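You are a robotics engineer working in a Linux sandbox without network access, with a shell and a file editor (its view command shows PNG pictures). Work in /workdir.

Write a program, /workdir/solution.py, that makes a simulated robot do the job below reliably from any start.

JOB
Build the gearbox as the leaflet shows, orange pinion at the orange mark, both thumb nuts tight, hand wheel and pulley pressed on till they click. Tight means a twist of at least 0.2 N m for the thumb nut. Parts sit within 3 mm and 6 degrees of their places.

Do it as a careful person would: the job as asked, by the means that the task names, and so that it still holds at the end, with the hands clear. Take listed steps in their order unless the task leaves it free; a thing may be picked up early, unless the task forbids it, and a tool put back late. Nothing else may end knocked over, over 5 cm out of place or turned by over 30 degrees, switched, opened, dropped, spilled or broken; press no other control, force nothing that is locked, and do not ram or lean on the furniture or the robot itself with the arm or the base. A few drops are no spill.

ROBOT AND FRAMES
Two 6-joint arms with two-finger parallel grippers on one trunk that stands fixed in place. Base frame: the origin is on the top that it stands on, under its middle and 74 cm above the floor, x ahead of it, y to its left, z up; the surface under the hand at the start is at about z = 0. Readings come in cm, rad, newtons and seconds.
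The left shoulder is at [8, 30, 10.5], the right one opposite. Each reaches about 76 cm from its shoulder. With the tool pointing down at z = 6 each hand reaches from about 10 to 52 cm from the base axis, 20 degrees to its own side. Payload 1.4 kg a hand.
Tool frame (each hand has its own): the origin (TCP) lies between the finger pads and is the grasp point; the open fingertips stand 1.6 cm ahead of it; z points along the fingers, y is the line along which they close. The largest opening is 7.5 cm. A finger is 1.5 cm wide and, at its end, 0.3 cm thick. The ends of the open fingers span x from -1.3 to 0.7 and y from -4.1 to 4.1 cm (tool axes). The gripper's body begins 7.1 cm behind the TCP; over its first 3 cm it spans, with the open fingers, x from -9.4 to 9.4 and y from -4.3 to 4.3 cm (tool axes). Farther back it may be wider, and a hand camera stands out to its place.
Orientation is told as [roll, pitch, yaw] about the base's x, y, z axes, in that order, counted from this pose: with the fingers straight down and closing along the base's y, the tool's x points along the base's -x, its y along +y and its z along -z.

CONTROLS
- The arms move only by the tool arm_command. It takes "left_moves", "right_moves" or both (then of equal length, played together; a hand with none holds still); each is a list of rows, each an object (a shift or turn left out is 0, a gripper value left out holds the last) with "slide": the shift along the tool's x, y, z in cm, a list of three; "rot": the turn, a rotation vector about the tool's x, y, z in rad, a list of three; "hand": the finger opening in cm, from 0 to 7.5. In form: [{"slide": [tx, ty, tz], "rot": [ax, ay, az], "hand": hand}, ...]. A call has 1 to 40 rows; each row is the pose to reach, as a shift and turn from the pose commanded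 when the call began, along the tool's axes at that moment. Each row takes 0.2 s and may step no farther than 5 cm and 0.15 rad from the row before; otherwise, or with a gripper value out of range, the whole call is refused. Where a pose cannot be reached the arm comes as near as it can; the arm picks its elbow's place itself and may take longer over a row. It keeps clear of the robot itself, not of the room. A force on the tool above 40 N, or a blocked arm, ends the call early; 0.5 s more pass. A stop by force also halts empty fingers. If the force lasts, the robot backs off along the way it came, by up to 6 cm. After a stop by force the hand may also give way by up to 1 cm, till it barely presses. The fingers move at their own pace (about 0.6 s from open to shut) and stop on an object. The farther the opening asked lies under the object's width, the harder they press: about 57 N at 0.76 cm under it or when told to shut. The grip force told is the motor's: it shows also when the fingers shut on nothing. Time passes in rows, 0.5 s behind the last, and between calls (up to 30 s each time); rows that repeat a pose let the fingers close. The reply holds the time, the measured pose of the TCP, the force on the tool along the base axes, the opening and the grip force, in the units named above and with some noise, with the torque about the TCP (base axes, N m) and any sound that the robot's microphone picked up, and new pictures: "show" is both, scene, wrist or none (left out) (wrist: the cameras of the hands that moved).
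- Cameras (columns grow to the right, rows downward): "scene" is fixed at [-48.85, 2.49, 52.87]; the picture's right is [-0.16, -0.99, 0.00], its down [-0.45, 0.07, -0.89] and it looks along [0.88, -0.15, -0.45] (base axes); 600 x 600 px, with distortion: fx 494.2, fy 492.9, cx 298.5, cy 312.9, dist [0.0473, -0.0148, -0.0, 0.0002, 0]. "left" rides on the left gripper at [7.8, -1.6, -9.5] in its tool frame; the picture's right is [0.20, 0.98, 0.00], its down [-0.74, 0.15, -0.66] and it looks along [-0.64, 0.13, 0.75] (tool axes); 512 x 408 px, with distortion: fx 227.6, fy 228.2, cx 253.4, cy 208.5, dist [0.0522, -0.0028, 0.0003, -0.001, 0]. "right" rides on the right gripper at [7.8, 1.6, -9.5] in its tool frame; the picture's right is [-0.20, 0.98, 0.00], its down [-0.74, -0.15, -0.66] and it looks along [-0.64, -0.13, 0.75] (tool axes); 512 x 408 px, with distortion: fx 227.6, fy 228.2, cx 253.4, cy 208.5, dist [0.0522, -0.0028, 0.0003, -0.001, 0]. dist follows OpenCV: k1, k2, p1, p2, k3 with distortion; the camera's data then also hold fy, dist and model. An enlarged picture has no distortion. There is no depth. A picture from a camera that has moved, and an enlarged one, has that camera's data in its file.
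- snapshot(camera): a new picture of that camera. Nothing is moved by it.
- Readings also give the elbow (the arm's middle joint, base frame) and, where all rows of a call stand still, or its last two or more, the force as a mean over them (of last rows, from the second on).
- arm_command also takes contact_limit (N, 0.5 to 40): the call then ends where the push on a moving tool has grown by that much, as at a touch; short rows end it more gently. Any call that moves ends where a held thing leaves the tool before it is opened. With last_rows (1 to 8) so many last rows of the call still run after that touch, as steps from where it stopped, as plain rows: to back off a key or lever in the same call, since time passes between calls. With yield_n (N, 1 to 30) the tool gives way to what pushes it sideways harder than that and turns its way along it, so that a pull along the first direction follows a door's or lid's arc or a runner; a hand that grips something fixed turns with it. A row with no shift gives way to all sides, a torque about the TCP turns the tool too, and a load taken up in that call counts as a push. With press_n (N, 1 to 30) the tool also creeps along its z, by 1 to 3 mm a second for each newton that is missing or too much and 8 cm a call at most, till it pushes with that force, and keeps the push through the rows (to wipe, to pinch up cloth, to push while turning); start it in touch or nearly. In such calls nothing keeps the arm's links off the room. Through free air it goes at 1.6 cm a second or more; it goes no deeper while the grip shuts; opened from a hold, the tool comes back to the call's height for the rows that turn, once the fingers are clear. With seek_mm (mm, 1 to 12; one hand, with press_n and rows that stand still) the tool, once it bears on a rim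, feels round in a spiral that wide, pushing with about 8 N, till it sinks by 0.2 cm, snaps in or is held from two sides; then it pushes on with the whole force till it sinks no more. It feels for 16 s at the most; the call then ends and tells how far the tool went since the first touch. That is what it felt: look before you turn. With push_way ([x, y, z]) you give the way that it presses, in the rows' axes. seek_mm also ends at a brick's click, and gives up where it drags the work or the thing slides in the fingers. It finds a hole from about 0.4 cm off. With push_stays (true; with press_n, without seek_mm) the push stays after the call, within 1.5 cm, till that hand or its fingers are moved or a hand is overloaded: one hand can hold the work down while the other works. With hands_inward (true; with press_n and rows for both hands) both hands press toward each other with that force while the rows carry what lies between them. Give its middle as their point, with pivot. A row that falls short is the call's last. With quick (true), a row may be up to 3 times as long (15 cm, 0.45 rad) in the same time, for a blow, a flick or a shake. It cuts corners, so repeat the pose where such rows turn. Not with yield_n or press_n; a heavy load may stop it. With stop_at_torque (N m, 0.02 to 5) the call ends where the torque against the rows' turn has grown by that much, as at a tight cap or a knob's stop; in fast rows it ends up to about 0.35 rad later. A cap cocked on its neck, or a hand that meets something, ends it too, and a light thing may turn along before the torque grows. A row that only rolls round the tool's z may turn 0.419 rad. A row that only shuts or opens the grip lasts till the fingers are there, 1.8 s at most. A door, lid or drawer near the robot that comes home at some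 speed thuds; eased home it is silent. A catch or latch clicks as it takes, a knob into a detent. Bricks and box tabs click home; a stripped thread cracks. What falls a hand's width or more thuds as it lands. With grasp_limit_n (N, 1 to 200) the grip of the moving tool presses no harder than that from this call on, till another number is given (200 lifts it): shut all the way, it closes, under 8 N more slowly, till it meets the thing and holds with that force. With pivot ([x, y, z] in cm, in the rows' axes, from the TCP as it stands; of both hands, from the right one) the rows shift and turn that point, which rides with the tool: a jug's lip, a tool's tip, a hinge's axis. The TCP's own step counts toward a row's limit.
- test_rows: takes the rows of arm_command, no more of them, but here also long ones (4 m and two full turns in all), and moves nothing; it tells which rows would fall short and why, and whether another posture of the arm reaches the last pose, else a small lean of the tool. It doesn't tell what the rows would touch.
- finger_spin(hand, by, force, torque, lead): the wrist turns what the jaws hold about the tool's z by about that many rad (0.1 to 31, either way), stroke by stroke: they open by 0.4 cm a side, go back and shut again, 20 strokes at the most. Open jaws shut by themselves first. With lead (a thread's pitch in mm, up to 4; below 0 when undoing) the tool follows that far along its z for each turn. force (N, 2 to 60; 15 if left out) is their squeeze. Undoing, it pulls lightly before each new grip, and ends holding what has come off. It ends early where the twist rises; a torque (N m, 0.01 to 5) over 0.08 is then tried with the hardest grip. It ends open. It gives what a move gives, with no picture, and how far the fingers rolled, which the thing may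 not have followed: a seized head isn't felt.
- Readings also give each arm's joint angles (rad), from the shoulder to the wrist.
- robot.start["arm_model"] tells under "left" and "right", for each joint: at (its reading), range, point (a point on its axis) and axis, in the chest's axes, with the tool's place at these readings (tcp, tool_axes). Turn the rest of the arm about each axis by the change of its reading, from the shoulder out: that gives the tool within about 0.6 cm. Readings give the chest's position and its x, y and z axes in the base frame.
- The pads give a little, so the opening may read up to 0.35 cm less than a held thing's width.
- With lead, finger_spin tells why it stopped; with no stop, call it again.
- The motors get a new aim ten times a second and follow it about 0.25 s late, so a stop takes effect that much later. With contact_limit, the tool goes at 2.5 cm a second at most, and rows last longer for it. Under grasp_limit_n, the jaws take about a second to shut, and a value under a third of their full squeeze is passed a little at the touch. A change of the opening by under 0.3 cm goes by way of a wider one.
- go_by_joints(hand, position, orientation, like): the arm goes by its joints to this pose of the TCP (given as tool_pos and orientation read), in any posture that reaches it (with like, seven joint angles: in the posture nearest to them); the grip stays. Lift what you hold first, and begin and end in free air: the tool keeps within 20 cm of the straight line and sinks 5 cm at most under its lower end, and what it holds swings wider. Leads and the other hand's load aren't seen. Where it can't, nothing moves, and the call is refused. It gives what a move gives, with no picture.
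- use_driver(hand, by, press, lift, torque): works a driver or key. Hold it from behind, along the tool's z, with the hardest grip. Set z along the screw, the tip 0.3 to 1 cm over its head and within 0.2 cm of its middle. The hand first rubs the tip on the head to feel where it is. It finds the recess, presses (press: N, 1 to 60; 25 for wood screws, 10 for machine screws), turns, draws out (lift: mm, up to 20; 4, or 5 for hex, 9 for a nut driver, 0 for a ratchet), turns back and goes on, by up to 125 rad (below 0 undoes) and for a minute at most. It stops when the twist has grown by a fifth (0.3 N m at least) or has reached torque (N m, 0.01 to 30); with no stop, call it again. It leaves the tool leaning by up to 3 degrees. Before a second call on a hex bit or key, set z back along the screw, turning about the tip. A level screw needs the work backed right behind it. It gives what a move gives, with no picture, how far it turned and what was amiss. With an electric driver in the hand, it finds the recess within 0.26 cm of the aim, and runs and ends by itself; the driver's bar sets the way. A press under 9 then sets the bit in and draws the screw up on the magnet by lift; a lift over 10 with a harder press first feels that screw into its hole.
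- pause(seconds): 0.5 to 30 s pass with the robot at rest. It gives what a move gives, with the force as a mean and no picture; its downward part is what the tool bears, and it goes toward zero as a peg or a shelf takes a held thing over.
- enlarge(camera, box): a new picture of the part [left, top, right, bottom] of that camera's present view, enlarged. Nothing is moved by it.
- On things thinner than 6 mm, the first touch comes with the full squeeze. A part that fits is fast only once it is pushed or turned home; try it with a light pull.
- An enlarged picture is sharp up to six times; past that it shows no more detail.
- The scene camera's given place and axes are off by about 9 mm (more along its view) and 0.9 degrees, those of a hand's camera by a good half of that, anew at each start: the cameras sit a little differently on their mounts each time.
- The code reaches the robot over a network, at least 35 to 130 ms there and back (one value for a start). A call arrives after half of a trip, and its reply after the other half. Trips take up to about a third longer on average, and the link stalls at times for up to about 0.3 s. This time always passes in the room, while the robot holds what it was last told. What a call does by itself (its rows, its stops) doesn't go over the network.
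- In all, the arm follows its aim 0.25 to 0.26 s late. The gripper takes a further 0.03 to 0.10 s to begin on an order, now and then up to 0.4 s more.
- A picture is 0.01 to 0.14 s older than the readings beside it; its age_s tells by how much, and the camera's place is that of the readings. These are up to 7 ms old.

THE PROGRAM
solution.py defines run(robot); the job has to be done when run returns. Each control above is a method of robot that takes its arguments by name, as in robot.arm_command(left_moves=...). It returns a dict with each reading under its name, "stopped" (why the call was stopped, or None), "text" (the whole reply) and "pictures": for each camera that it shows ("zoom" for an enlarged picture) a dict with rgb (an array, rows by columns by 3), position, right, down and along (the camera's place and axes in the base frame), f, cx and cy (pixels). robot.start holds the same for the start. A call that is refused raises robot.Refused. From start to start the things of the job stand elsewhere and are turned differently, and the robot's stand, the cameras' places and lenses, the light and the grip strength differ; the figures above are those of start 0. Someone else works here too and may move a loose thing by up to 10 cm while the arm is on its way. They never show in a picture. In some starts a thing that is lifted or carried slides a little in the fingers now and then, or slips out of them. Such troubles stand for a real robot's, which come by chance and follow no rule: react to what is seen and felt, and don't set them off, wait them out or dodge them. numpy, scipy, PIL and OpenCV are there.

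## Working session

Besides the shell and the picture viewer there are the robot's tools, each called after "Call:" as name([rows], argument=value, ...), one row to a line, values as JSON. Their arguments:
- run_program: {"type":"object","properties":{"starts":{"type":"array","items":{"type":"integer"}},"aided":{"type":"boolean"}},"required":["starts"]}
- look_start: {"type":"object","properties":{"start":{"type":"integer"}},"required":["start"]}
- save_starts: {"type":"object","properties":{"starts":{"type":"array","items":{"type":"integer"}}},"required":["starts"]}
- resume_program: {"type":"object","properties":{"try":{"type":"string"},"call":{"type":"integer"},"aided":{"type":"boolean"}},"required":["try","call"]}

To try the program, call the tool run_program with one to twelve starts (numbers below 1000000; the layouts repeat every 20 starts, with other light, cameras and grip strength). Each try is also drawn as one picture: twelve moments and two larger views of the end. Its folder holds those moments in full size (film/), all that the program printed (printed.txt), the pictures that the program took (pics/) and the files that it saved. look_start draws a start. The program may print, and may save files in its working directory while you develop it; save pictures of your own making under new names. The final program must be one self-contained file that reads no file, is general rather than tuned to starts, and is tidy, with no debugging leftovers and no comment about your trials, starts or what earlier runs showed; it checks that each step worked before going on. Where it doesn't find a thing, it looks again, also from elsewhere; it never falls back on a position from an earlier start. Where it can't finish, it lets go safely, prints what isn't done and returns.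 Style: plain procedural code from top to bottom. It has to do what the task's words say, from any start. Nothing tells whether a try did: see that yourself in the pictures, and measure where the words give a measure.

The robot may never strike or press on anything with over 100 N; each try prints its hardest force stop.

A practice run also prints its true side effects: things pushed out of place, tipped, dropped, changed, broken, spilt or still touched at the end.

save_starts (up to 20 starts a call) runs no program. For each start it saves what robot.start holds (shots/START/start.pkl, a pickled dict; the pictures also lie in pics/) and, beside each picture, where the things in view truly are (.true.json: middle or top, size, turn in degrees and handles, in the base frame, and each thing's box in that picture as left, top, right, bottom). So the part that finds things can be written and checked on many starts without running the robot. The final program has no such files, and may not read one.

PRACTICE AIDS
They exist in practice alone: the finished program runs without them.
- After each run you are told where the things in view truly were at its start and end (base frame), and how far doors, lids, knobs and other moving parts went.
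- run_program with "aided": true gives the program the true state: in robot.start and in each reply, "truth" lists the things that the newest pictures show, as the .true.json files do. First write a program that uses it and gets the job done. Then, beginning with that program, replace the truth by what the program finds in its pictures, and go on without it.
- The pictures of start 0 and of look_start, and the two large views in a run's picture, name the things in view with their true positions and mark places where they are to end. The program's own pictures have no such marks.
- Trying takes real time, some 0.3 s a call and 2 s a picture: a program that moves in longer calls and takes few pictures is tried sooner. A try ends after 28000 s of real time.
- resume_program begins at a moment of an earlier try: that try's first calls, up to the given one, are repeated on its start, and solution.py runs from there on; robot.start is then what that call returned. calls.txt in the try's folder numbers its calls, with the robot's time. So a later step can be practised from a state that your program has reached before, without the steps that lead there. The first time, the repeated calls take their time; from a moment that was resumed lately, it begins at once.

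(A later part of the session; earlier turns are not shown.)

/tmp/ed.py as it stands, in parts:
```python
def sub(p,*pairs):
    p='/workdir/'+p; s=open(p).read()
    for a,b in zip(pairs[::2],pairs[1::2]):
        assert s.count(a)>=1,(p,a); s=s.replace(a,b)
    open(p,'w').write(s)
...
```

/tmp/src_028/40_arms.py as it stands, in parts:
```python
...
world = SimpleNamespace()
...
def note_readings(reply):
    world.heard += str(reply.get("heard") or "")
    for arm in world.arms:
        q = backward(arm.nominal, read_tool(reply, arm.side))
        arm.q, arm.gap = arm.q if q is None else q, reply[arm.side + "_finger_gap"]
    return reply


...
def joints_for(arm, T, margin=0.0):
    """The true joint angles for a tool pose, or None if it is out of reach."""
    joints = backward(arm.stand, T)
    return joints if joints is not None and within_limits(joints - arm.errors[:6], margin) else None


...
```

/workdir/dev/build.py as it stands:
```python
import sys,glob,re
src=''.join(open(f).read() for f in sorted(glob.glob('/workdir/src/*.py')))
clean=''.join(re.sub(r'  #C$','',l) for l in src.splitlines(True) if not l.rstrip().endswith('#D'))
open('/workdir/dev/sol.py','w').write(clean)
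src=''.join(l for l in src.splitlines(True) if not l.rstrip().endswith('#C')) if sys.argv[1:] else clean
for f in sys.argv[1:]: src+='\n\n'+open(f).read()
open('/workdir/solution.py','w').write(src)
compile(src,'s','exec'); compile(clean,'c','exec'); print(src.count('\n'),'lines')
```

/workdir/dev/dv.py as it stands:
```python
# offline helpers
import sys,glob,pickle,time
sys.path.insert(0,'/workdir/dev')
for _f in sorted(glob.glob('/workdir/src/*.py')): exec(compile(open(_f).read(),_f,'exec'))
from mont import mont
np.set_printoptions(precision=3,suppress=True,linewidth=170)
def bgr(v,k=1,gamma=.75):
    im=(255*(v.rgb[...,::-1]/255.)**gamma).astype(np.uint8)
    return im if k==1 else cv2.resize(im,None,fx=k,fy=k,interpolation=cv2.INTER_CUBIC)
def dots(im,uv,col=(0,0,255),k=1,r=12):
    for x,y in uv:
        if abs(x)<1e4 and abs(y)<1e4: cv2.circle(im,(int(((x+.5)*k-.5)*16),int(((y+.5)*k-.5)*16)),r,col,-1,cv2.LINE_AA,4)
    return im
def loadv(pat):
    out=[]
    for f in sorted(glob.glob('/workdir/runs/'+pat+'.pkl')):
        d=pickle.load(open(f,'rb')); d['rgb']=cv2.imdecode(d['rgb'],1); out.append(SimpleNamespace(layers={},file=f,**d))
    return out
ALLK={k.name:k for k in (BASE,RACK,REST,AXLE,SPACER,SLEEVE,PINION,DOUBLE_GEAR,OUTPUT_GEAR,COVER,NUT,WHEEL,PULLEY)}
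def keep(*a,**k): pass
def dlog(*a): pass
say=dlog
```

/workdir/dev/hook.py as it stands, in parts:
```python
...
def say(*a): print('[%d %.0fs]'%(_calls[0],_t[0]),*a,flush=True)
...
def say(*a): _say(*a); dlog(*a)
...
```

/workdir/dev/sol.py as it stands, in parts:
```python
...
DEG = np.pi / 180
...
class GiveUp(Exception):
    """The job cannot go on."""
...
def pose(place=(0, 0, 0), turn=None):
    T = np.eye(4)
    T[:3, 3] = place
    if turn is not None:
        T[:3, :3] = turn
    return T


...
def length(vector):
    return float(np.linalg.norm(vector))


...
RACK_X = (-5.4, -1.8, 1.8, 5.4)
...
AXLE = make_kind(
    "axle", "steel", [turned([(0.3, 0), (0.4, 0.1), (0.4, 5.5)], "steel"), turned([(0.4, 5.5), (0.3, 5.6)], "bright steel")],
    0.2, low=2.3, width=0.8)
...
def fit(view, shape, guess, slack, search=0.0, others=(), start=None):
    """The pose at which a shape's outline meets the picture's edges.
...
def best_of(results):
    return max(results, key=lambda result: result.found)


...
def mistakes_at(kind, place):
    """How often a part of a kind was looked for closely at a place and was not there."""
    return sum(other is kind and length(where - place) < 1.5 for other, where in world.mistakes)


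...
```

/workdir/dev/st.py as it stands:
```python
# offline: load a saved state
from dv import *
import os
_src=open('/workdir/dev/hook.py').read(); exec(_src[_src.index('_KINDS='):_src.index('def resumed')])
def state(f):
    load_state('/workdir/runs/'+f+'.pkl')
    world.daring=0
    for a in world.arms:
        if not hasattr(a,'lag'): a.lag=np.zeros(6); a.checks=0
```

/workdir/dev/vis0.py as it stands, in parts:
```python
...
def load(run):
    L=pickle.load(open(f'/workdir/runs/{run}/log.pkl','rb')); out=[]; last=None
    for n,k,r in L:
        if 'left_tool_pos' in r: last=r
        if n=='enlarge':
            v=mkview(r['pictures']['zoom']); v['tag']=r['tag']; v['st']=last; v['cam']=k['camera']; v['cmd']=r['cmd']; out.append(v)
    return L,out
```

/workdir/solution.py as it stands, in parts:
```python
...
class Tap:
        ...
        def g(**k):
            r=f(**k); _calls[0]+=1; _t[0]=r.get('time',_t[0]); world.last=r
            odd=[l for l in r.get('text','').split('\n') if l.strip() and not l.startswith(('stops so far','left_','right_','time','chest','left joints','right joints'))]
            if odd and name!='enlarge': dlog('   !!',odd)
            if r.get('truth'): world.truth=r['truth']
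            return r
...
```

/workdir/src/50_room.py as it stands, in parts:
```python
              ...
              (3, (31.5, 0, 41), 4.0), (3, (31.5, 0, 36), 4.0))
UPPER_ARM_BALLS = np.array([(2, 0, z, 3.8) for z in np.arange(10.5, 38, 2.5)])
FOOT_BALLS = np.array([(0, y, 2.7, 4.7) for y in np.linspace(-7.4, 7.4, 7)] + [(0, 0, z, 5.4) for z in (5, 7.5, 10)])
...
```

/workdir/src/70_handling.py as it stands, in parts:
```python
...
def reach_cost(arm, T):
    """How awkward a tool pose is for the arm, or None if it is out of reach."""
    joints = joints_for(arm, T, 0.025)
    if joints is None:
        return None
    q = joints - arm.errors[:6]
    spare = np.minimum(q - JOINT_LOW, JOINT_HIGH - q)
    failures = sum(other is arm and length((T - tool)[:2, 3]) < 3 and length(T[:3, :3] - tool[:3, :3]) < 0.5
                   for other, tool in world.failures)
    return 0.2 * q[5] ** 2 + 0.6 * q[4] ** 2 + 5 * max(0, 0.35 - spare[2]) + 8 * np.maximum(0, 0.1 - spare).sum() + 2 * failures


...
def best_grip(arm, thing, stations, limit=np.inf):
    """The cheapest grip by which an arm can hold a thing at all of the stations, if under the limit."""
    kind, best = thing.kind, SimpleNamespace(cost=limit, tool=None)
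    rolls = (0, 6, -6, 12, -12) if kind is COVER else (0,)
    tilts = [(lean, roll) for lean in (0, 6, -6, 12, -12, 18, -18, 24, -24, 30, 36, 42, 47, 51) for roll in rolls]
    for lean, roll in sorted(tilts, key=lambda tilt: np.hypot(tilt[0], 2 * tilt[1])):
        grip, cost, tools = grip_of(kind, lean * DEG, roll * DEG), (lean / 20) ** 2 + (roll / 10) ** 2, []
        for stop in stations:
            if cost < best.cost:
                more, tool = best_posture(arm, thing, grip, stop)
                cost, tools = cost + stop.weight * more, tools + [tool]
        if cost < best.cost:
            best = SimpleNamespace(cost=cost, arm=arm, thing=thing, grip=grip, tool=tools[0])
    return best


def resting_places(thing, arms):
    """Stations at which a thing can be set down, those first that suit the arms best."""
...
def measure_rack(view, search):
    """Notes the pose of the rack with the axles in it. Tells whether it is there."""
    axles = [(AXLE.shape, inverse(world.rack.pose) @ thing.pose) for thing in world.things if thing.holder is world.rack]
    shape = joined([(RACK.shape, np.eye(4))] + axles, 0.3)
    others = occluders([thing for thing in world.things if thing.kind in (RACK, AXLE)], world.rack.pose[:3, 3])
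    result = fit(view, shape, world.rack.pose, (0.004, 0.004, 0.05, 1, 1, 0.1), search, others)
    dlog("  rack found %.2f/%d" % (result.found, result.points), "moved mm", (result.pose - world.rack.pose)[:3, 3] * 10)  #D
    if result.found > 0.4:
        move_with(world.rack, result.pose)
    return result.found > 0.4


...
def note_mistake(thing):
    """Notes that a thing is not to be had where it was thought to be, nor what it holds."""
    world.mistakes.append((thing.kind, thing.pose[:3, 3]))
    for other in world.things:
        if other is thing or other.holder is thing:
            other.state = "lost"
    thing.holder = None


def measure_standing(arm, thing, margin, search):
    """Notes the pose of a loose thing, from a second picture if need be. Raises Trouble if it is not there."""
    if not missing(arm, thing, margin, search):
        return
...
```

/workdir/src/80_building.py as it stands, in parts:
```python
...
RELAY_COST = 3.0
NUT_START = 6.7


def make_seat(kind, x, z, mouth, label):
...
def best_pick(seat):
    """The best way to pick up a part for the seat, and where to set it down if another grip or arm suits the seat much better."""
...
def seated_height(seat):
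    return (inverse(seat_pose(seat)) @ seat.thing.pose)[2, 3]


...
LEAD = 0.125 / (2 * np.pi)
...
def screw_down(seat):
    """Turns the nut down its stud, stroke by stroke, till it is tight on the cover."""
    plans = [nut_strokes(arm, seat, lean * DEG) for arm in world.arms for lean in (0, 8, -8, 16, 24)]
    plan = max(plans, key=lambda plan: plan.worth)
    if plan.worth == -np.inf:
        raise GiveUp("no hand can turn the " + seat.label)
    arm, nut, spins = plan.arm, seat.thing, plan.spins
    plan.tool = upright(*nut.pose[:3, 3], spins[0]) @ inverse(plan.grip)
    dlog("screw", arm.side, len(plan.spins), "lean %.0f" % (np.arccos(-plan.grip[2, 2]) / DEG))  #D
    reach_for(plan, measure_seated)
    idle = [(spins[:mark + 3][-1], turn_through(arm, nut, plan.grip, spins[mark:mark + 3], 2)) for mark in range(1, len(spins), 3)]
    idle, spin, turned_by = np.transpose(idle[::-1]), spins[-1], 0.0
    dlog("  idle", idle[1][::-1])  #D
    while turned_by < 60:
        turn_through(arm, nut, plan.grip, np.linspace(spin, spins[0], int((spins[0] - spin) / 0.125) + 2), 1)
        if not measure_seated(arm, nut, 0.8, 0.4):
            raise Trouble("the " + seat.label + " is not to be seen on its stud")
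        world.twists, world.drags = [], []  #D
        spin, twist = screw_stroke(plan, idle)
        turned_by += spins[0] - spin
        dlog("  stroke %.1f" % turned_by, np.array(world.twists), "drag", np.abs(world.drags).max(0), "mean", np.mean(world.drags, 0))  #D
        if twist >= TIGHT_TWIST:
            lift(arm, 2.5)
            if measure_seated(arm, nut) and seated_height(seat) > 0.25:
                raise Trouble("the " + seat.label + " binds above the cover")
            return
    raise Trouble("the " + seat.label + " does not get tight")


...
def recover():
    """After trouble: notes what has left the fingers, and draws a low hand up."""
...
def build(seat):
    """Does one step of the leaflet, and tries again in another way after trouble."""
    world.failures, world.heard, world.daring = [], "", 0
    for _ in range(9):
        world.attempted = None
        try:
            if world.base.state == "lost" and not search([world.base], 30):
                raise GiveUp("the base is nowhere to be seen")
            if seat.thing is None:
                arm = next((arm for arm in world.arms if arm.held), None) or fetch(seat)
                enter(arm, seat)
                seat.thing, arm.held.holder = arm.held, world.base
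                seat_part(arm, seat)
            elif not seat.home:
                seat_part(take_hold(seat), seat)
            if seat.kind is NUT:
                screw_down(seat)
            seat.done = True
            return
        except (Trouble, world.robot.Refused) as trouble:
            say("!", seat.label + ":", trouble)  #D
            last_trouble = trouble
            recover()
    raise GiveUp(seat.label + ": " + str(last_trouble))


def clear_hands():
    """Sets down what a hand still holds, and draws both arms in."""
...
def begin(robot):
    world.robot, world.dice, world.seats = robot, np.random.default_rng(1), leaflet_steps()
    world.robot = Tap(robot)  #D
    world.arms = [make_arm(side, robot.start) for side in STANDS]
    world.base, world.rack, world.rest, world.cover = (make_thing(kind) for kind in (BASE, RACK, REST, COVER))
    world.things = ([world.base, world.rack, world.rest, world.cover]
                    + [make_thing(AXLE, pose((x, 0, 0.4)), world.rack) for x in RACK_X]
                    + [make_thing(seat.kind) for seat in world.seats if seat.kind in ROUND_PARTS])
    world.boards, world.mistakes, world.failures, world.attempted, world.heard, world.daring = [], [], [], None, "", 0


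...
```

```bash
cd /workdir; cp -r src /tmp/src_031; cat > /tmp/e1.py <<'E'
exec(open('/workdir/dev/ed.py').read())
sub('src/70_handling.py','''    failures = sum(other is arm and length((T - tool)[:2, 3]) < 3 and length(T[:3, :3] - tool[:3, :3]) < 0.5
                   for other, tool in world.failures)
    return 0.2 * q[5] ** 2 + 0.6 * q[4] ** 2 + 5 * max(0, 0.35 - spare[2]) + 8 * np.maximum(0, 0.1 - spare).sum() + 2 * failures
''','''    unlike = [length(T[:3, :3] - tool[:3, :3]) for other, tool in world.failures if other is arm and length((T - tool)[:2, 3]) < 3]
    distrust = np.interp(unlike, (0.1, 0.3, 0.5, 0.6), (4, 1.8, 1, 0)).sum()
    return 0.2 * q[5] ** 2 + 0.6 * q[4] ** 2 + 5 * max(0, 0.35 - spare[2]) + 8 * np.maximum(0, 0.1 - spare).sum() + distrust
''','24, -24, 30, 36, 42','24, -24, 30, -30, 36, -36, 42',
'''    result = fit(view, shape, world.rack.pose, (0.004, 0.004, 0.05, 1, 1, 0.1), search, others)
''','''    slack, pitch = (0.004, 0.004, 0.05, 1, 1, 0.1), RACK_X[1] - RACK_X[0]
    result = fit(view, shape, world.rack.pose, slack, search, others)
    if result.found < 0.75:
        starts = [result.pose @ pose((x, 0, 0)) for x in (0, -pitch, pitch)]
        result = best_of([result] + [fit(view, shape, start, slack, 0.6, others) for start in starts])
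''',
'''            other.state = "lost"
    thing.holder = None
''','''            other.state = "lost"
    thing.holder = None
    holes = [stop.pose for stop in resting_places(thing, ())] if thing.kind is AXLE else []
    for hole in holes:
        if not mistakes_at(AXLE, hole[:3, 3]):
            thing.pose, thing.state, thing.holder = hole, "loose", world.rack
''')
sub('src/50_room.py','(2, 0, z, 3.8)','(2, 0, z, 4.3)')
sub('src/40_arms.py','''    world.heard += str(reply.get("heard") or "")
''','''    world.heard += str(reply.get("heard") or "")
    world.clock = reply["time"]
''')
sub('src/80_building.py','''    while turned_by < 60:
''','''    enough = 24 + max(0, seated_height(seat)) / LEAD
    while turned_by < enough:
''','''    for _ in range(9):
        world.attempted = None
''','''    deadline = world.clock + STEP_SECONDS
    for _ in range(12):
        world.attempted = None
''','''            say("!", seat.label + ":", trouble)  #D
            last_trouble = trouble
            recover()
    raise GiveUp(seat.label + ": " + str(last_trouble))
''','''            say("!", seat.label + ":", trouble)  #D
            print("%.0f s, %s: %s" % (world.clock, seat.label, trouble))  #C
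            recover()
        if world.clock > deadline:
            break
    raise GiveUp("no try at the " + seat.label + " has worked")
''','NUT_START = 6.7\n','NUT_START = 6.7\nSTEP_SECONDS = 750\n',
'''    world.boards, world.mistakes, world.failures, world.attempted, world.heard, world.daring = [], [], [], None, "", 0
''','''    world.boards, world.mistakes, world.failures = [], [], []
    world.attempted, world.heard, world.daring, world.clock = None, "", 0, robot.start["time"]
''')
E
python3 /tmp/e1.py; cd dev; cat > t_k3.py <<'E'
from st import *
def dlog(*a): print(*a)
state('031_start119/state70')
for v in loadv('031_start119/v/003[2345]_stand_axle'):
    t=time.time(); before=world.rack.pose
    measure_rack(v,{'2':1.2,'3':1.8,'4':.4,'5':1.0}[v.file.split('_stand')[0][-1]]*1.6); print(world.rack.pose[:2,3],time.time()-t)
state('031_start119/state143')
for v in loadv('031_start119/v/00[45][90]_stand_axle')[1:]:
    measure_rack(v,1.9); print(world.rack.pose[:2,3])
state('031_start105/state339'); world.failures=[]
seat=[s for s in world.seats if not s.done][0]
for k in range(4):
    t=time.time(); plan,relay=best_pick(seat); print(plan.arm.side,plan.cost,(joints_for(plan.arm,plan.tool)/DEG).round(),np.arccos(-plan.grip[2,2])/DEG,relay is not None,time.time()-t); world.failures.append((plan.arm,plan.tool))
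E
python3 t_k3.py; grep -n "time" ../runs/031_start119/calls.txt | head -2; python3 -c "
import pickle; d=pickle.load(open('/workdir/shots/0/start.pkl','rb')); print(d.keys())"
```

```text
[43.298 52.245] 0.19168329238891602
[43.294 52.247] 0.07898068428039551
[43.29  52.262] 0.0623173713684082
[43.291 52.277] 0.07497739791870117
[43.582 55.974]
[43.582 55.974]
left 3.7622022677672637 [-22. -12.  56. -27.   7. -21.] 18.000000000000007 False 1.6495723724365234
left 5.762202267767264 [-22. -12.  56. -27.   7. -21.] 18.000000000000007 False 3.4086380004882812
left 7.078340071563828 [-18.   2.  51. -25.   9. -16.] 29.99999999999999 False 4.331769704818726
left 8.686120993288796 [-22. -12.  56. -27.   7. -21.] 18.000000000000007 False 4.900773048400879
dict_keys(['stopped', 'text', 'time', 'left_tool_pos', 'left_orientation', 'left_wrist_force', 'left_wrist_torque', 'left_finger_gap', 'left_grasp_force', 'left_joint angles', 'left_elbow', 'right_tool_pos', 'right_orientation', 'right_wrist_force', 'right_wrist_torque', 'right_finger_gap', 'right_grasp_force', 'right_joint angles', 'right_elbow', 'chest position', 'chest axes', 'pictures', 'arm_model'])
```

```bash
cd /workdir; cat dev/t_h1.py | head -40; python3 dev/build.py; wc solution.py; awk 'length>120' solution.py | wc -l; awk 'length>130' solution.py | wc -l; awk 'length>140' solution.py | wc -l; head -40 solution.py; python3 - <<'E'
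import ast,re
src=open('/workdir/solution.py').read(); t=ast.parse(src)
names=[n.id for n in ast.walk(t) if isinstance(n,ast.Name) and isinstance(n.ctx,ast.Load)]
import builtins
defs=set()
for n in t.body:
    if isinstance(n,(ast.FunctionDef,ast.ClassDef)): defs.add(n.name)
    elif isinstance(n,ast.Assign):
        for x in ast.walk(n):
            if isinstance(x,ast.Name) and isinstance(x.ctx,ast.Store): defs.add(x.id)
    elif isinstance(n,(ast.Import,ast.ImportFrom)):
        for a in n.names: defs.add(a.asname or a.name)
print('unused globals',[d for d in defs if d not in names])
for f in [n for n in t.body if isinstance(n,ast.FunctionDef)]:
    st={x.id for x in ast.walk(f) if isinstance(x,ast.Name) and isinstance(x.ctx,ast.Store)}|{a.arg for g in ast.walk(f) if isinstance(g,ast.arguments) for a in g.args+g.kwonlyargs+[y for y in (g.vararg,g.kwarg) if y]}|{g.name for g in ast.walk(f) if isinstance(g,(ast.FunctionDef,ast.ExceptHandler)) and g is not f and g.name}
    ld={x.id for x in ast.walk(f) if isinstance(x,ast.Name) and isinstance(x.ctx,ast.Load)}
    u=st-ld-{'_'}; m=ld-st-defs-set(dir(builtins))
    if u or m: print(f.name,'unused',u,'undefined',m)
attrs=[n.attr for n in ast.walk(t) if isinstance(n,ast.Attribute) and isinstance(n.ctx,ast.Load)]
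kws={k.arg for n in ast.walk(t) if isinstance(n,ast.Call) and getattr(n.func,'id','')=='SimpleNamespace' for k in n.keywords}
print('unused attrs',[k for k in kws if k and k not in attrs])
E
```

```text
from st import *
from t_d5 import first_state
RUNS={0:'028_start80',1:'028_start81',2:'028_start82',3:'028_start83',4:'022_start64',5:'028_start85',6:'022_start66',7:'022_start67',8:'022_start68',9:'022_start69',10:'022_start70',11:'027_start71',12:'027_start72',13:'028_start93',14:'027_start74',15:'027_start75',17:'028_start97',18:'027_start78',19:'028_start99'}
G=fetch.__globals__
def dry(run):
    state(first_state(run)); world.failures=[]; out=[]
    class Stop(Exception): pass
    def pick(plan): 
        plan.arm.held,plan.arm.grip,plan.thing.state,plan.thing.holder=plan.thing,plan.grip,'held',None; log.append((plan.arm.side[0],round(float(plan.cost),1),round(np.arccos(-plan.grip[2,2])/DEG)))
    def put_down(arm,stops):
        arm.held.pose,arm.held.state=stops[0].pose,'loose'; arm.held=None
    G.update(pick=pick,put_down=put_down,search=lambda *a:False)
    for seat in world.seats:
        log=[]; world.daring=0
        try:
            arm=fetch(seat); t=arm.held; arm.held=None
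        except (GiveUp,Trouble) as e:
            t=([t for t in world.things if t.kind is seat.kind and t.state in('loose','lost')])[0]; out.append('%s NONE at %s'%(seat.label,np.round(t.pose[:2,3])))
        t.pose,t.state,t.holder,seat.thing,seat.home=seat_pose(seat),'built',world.base,t,True
        if world.daring: out.append('daring %d'%world.daring)
        if world.daring or len(log)>2 or log and log[0][1]>6.5: out.append('%s %s'%(seat.label,log))
        if seat.kind is NUT:
            p=max([nut_strokes(arm, seat, lean * DEG) for arm in world.arms for lean in NUT_LEANS],key=lambda p:p.worth) if 'NUT_LEANS' in G else max([nut_strokes(arm, seat, lean * DEG) for arm in world.arms for lean in (0, 8, -8, 16, 24)],key=lambda p:p.worth)
            if len(p.spins)<16 or p.worth<0: out.append('%s spins %d'%(seat.label,len(p.spins)))
    print(run[-2:],np.round(world.base.pose[:2,3]),'; '.join(out),flush=True)
if __name__=='__main__':
    for k in map(int,sys.argv[1:]): dry(RUNS[k])
2180 lines
  2180  13756 107167 solution.py
62
13
6
"""Builds the printed gearbox as its leaflet shows.

The hand cameras find the parts and calibrate the arms on the gearbox base. Every part is measured
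on the table and again in the fingers, steered over its place by eye, set in by feel and checked.
Lengths are in cm, angles in rad, poses are 4 x 4 matrices.
"""
from contextlib import suppress
from itertools import takewhile
from types import SimpleNamespace

import cv2
import numpy as np
from scipy.optimize import least_squares, linear_sum_assignment
from scipy.spatial import ConvexHull

cv2.setNumThreads(1)
DEG = np.pi / 180


class Trouble(Exception):
    """A step did not work, and may be tried again."""


class GiveUp(Exception):
    """The job cannot go on."""


# ---------------------------------------------------------------------------------------- poses

def rot(vector):
    return cv2.Rodrigues(np.asarray(vector, float).reshape(3))[0]


def rotvec(matrix):
    return cv2.Rodrigues(np.ascontiguousarray(matrix))[0].ravel()


def pose(place=(0, 0, 0), turn=None):
    T = np.eye(4)
    T[:3, 3] = place
unused globals ['run']
put_down unused {'cost'} undefined set()
unused attrs ['line']
```

```bash
cd /workdir/runs; for d in 02[2-9]_start* 03*_start*; do [ -f $d/dlog.txt ] || continue; n=$(grep -c "^\[[0-9]* [0-9]*s\] == " $d/dlog.txt); s=$(grep -i "slipped\|left the\|leaves the\|thud\|\] slid" $d/dlog.txt | grep -v "!!" | cut -c1-110 | tr '\n' '|'); echo "$d steps=$n $s"; done
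```

```text
022_start63 steps=16 
022_start64 steps=11 
022_start65 steps=11 [163 281s] slid spacer [-2.61 -0.65 -6.4 ] [-0.   11.14]|
022_start66 steps=16 [377 632s] slid sleeve [-0.32  0.15  1.79] [0.26 2.06]|
022_start67 steps=16 [114 210s] slid axle [-3.75  0.18  2.53] [ 0.22 -1.44]|
022_start68 steps=16 
022_start69 steps=16 
022_start70 steps=11 
023_start68 steps=1 
024_start68 steps=4 
027_start71 steps=19 
027_start72 steps=15 [447 785s] ! cover: the hand was stopped: stopped in row 5 (right hand): the held thing left the tool; the com|
027_start73 steps=1 
027_start74 steps=19 
027_start75 steps=19 [243 433s] slid spacer [-1.78 -0.93 -7.  ] [-0.03  8.39]|[277 482s] slid spacer [ 0.62  0.12 -0.37] [0.06 3.16]|
027_start77 steps=7 
027_start78 steps=19 
027_start79 steps=5 [179 304s] slid spacer [-1.63  0.38 -8.73] [-0.04  8.82]|
028_start80 steps=10 
028_start81 steps=19 
028_start82 steps=18 [241 448s] slid spacer [-1.89  0.5   3.88] [0.07 1.62]|[398 716s] slid sleeve [1.95 0.21 6.71] [0.55 1.87]|[507 911s] slid thumb nut [-0.29  0.32  1.93] [0.2  0.95]|
028_start83 steps=17 [469 840s] slid thumb nut [-0.7  -0.01  0.81] [-0.24  0.05]|
028_start85 steps=19 
028_start93 steps=14 
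028_start97 steps=19 [404 712s] slid sleeve [-0.18  0.07  1.86] [-0.41  0.94]|
028_start99 steps=11 
031_start100 steps=19 [111 222s] slid axle [ 0.01 -0.07  1.85] [-0.09  1.58]|[403 719s] slid sleeve [1.71 0.04 7.82] [0.36 2.86]|[429 772s] ! cover: the hand was stopped: stopped in row 9 (right hand): the held thing left the tool; the com|[452 805s] ! cover: the hand was stopped: stopped in row 10 (right hand): the held thing left the tool; the co|
031_start102 steps=19 
031_start103 steps=19 [179 322s] slid axle [-0.99  0.32  0.18] [ 0.72 -2.08]|
031_start105 steps=11 
031_start109 steps=19 
031_start110 steps=17 [445 813s] slid sleeve [-0.93 -0.1   2.11] [0.31 3.1 ]|[774 1385s] ! thumb nut 2: the hand was stopped: stopped in row 9 (right hand): the held thing left the tool; |
031_start113 steps=19 
031_start119 steps=4 
```

```bash
cd /workdir/runs; grep -h -o "!! \[.\{0,70\}" 02[2-9]_start*/dlog.txt 03*_start*/dlog.txt | sed 's/[0-9.]\+/N/g' | sort | uniq -c | sort -rn | head -12; grep -n -B4 -A14 "thumb nut 2: the hand was stopped" 031_start110/dlog.txt | cut -c1-200 | head -60; cat ../src/65_finding.py | sed -n '/^def part_spots/,$p' | head -10; grep -n "^def " ../src/65_finding.py ../src/30_vision.py
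```

```text
    162 !! ['stops so far: N, the hardest at N N'] ['stopped', 'text', 'time', 's
     33 !! ["left hand out of reach, approached as far as the arm can: row N (row 
     25 !! ['heard: snap']
     15 !! ["right hand out of reach, approached as far as the arm can: row N (row
      7 !! ["left hand out of reach, approached as far as the arm can: row N (row
      3 !! ['stopped in row N (right hand): the held thing left the tool; the comm
      1 !! ['the left forearm leant on something, up to N N']
      1 !! ['stops so far: N, the hardest at N N', 'stopped in row N (right hand)
      1 !! ['stopped in row N (right hand): the held thing left the tool; the com
      1 !! ['stopped in row N (right hand): the force on the tool passed its limit
      1 !! ['right hand out of reach, approached as far as the arm can: row N (row
      1 !! ['right hand out of reach, approached as far as the arm can: row N (ro
456-[769 1377s]   stand thumb nut found 0.81/78 match 0.90 moved mm [-0.11  0.7   1.35] z 0.39
457-[771 1380s]   at grip, off mm [ 0.1  -0.04  0.54] F [11.2, 1.8, 2.4]
458-[772 1382s]   shut: gap 2.45 grip N 49.5
459-[774 1385s]    !! ['stopped in row 9 (right hand): the held thing left the tool; the commanded pose is now the measured one']
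460:[774 1385s] ! thumb nut 2: the hand was stopped: stopped in row 9 (right hand): the held thing left the tool; the commanded pose is now the measured one
461-[778 1390s] pick thumb nut right cost 0.0 lean 0 [ 48.68 -21.07   0.  ]
462-[780 1394s]   stand thumb nut found 0.00/78 match 0.04 moved mm [-12.26   0.79  -0.46] z -0.05
463-[782 1395s]   stand thumb nut found 0.06/78 match 0.28 moved mm [-15.25  12.62  -2.5 ] z -0.25
464-[782 1395s] ! thumb nut 2: the thumb nut is not where it was
465-[787 1402s]    thumb nut 0.57 [array([ 45.97, -19.07])] 1
466-[787 1402s] pick thumb nut right cost 0.0 lean 0 [ 45.97 -19.07   0.  ]
467-[789 1404s]   stand thumb nut found 0.88/78 match 0.92 moved mm [-0.21 -0.23 -2.11] z -0.21
468-[792 1408s]   stand thumb nut found 0.83/78 match 0.92 moved mm [ 0.35  0.06 -0.61] z -0.27
469-[794 1411s]   at grip, off mm [0.44 0.29 1.28] F [0.1, -0.9, 3.6]
470-[795 1412s]   shut: gap 2.43 grip N 49.9
471-[798 1416s]   held thumb nut found 0.71/45 wide 0.70 moved mm [-0.48  0.17  0.13] wide [-0.87  0.1   0.64] [-0.07 -0.54] gap 2.43
472-[798 1416s]   base found 0.90/99 moved mm [-0.35 -0.69  3.57] turned -0.14
473-[801 1420s]   held thumb nut found 0.76/45 wide 0.74 moved mm [-0.39  0.17  0.07] wide [-0.64  0.13  0.44] [-0.02  0.21] gap 2.43
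474-[801 1420s]   base found 0.97/73 moved mm [ 1.25 -0.15 -0.37] turned -0.11
../src/65_finding.py:14:def silhouette(view, shapes):
../src/65_finding.py:23:def unhidden(view):
../src/65_finding.py:37:def patch_map(view, colour):
../src/65_finding.py:46:def match_part(view, kind, T):
../src/65_finding.py:63:def filled_share(view, kind, T):
../src/65_finding.py:69:def spot_parts(view, kind):
../src/65_finding.py:85:def scan(views, kinds=(), findings=None):
../src/65_finding.py:103:def best_boxes(boxes, period, count=1):
../src/65_finding.py:124:def outside(columns, margin):
../src/65_finding.py:130:def note_boards(maps):
../src/65_finding.py:145:def things_of(kind, state):
../src/65_finding.py:149:def move_with(holder, T):
../src/65_finding.py:157:def level(T, z=0.0):
../src/65_finding.py:161:def turned_like(T, other):
../src/65_finding.py:166:def nearness(T, reach):
../src/65_finding.py:171:def note_rack(maps):
../src/65_finding.py:184:def note_cover(maps):
../src/65_finding.py:195:def base_in_view(view, guess, slack, search, others=()):
../src/65_finding.py:217:def note_base(maps, view):
../src/65_finding.py:230:def mistakes_at(kind, place):
../src/65_finding.py:235:def note_round_parts(spots, least_score):
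../src/30_vision.py:29:def shades(view):
../src/30_vision.py:35:def tints(view):
../src/30_vision.py:42:def likeness(view, colour):
../src/30_vision.py:51:def sample(image, pixels):
../src/30_vision.py:57:def project(view, points):
../src/30_vision.py:62:def rays(view, pixels):
../src/30_vision.py:67:def on_level(view, pixels, z):
../src/30_vision.py:73:def in_picture(view, pixels, margin=3):
../src/30_vision.py:77:def hit_depths(view, pixels, shape, T, swell=0.0):
../src/30_vision.py:88:def outline(view, shape, T, others=()):
../src/30_vision.py:111:def edge_evidence(view, line, offsets):
../src/30_vision.py:126:def thinned(line, most):
../src/30_vision.py:131:def best_shift(view, line, reach, steps=12):
../src/30_vision.py:140:def edge_peaks(view, line, reach):
../src/30_vision.py:149:def fit(view, shape, guess, slack, search=0.0, others=(), start=None):
../src/30_vision.py:190:def best_of(results):
```

```bash
cd /workdir; ls -d runs/*start16 runs/*start56 runs/*start36 runs/*start76 runs/*start96 2>/dev/null; for d in runs/*start16 runs/*start56; do echo $d; tail -5 $d/printed.txt | cut -c1-200; done; cat dev/resume.txt; grep -n "open(" dev/hook.py | cut -c1-160; cd dev; sed -i 's/^    world.daring=0$/    world.daring=0; world.clock=0/' st.py; (timeout 280 python3 t_h1.py 0 1 2 3 4 5 6 7 8 9 > /tmp/h1.txt 2>&1 &  timeout 280 python3 t_h1.py 10 11 12 13 14 15 17 18 19 > /tmp/h2.txt 2>&1; wait); cat /tmp/h1.txt /tmp/h2.txt
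```

```text
runs/004_start16
runs/018_start56
runs/004_start16
runs/018_start56
[13 11s] blocked left [np.float64(-70.36122606732968), -33, 8, -6, 0, 0] [-44.16 -32.24   8.43  -6.09   0.42   0.89] stopped in row 4 (left hand): the arm was blocked (forearm on something outside); t
[18 13s] blocked left [np.float64(-100.0), -33, 8, -6, 0, 0] [-45.98 -31.63   8.42  -6.1    0.42   0.92] stopped in row 4 (left hand): the arm was blocked (forearm on something outside); the commanded
[23 15s] blocked left [np.float64(-100.0), -30, 24, -6, 0, 0] [-49.36 -30.52  10.09  -6.18   0.49   0.94] stopped in row 4 (left hand): the arm was blocked; the commanded pose is now the measured one
[25 16s] blocked left [np.float64(-70.36122606732968), -30, 24, -6, 0, 0] [-52.52 -30.07  13.86  -6.17   0.28   0.65] stopped in row 4 (left hand): the arm was blocked; the commanded pose is now the m
[87 87s] [5, 7]
028_start80/state69.pkl
6:def dlog(*a): print('[%d %.0fs]'%(_calls[0],_t[0]),*a,file=open('dlog.txt','a'))
24:    pickle.dump(d,open('v/%04d_%s.pkl'%(_n[0],tag.replace(' ','_')),'wb'))
36:    _P(open('state%d.pkl'%_calls[0],'wb')).dump(d)
37:    if not os.path.exists('maps.pkl'): pickle.dump({'table':world.maps['table']},open('maps.pkl','wb'))
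39:    vars(world).update(_U(open(f,'rb')).load()); world.maps=pickle.load(open(os.path.dirname(f)+'/maps.pkl','rb'))
42:    f=open('/workdir/dev/resume.txt').read().strip(); load_state('/workdir/runs/'+f); _calls[0]=int(f.split('state')[1][:-4]); note_readings(robot.start); re
46:    print(_calls[0],arm.side[0]=='l' and 1 or 0,int(touching),*np.round(np.r_[np.concatenate(world.before),arm.q,way,arm.aim],5),file=open('moves.txt','a'))
80 [ 31. -25.] hand wheel [('r', 7.7, 47)]
81 [21.  3.] 
82 [ 31. -23.] 
83 [ 31. -16.] 
64 [21. -8.] output gear NONE at [0. 0.]
85 [ 30. -16.] hand wheel [('r', 8.8, 51)]
66 [29.  9.] 
67 [32.  6.] 
68 [26.  8.] 
70 [ 27. -15.] sleeve 2 NONE at [ 4. 22.]; hand wheel NONE at [ 65. -21.]
71 [31.  7.] 
72 [ 27. -24.] hand wheel NONE at [0. 0.]
93 [ 19. -19.] daring 1; sleeve 2 [('l', 6.3, 42)]
74 [23. -4.] 
75 [ 34. -11.] 
97 [25. -7.] 
78 [22. -3.] 
99 [28. 39.] daring 1; spacer on axle 2 [('l', 8.3, 47)]; sleeve 2 [('l', 6.8, 36), ('l', 0.0, 0)]
```

```bash
cd /workdir; sed -n 40,44p dev/hook.py | cut -c1-200; python3 dev/build.py dev/hook.py && python3 -c "
import ast;ast.parse(open('/workdir/solution.py').read())"; rm -f runs/031_*/v/*wide*; df -h /workdir | tail -1
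```

```text
def resumed(robot):
    if robot.start['time']<1: return False
    f=open('/workdir/dev/resume.txt').read().strip(); load_state('/workdir/runs/'+f); _calls[0]=int(f.split('state')[1][:-4]); note_readings(robot.start); return True
_make_arm=make_arm
def make_arm(side,start): return _make_arm(side,start) if start['time']<1 else None
2289 lines
/dev/vda        252G  5.2G   77G   7% /
```

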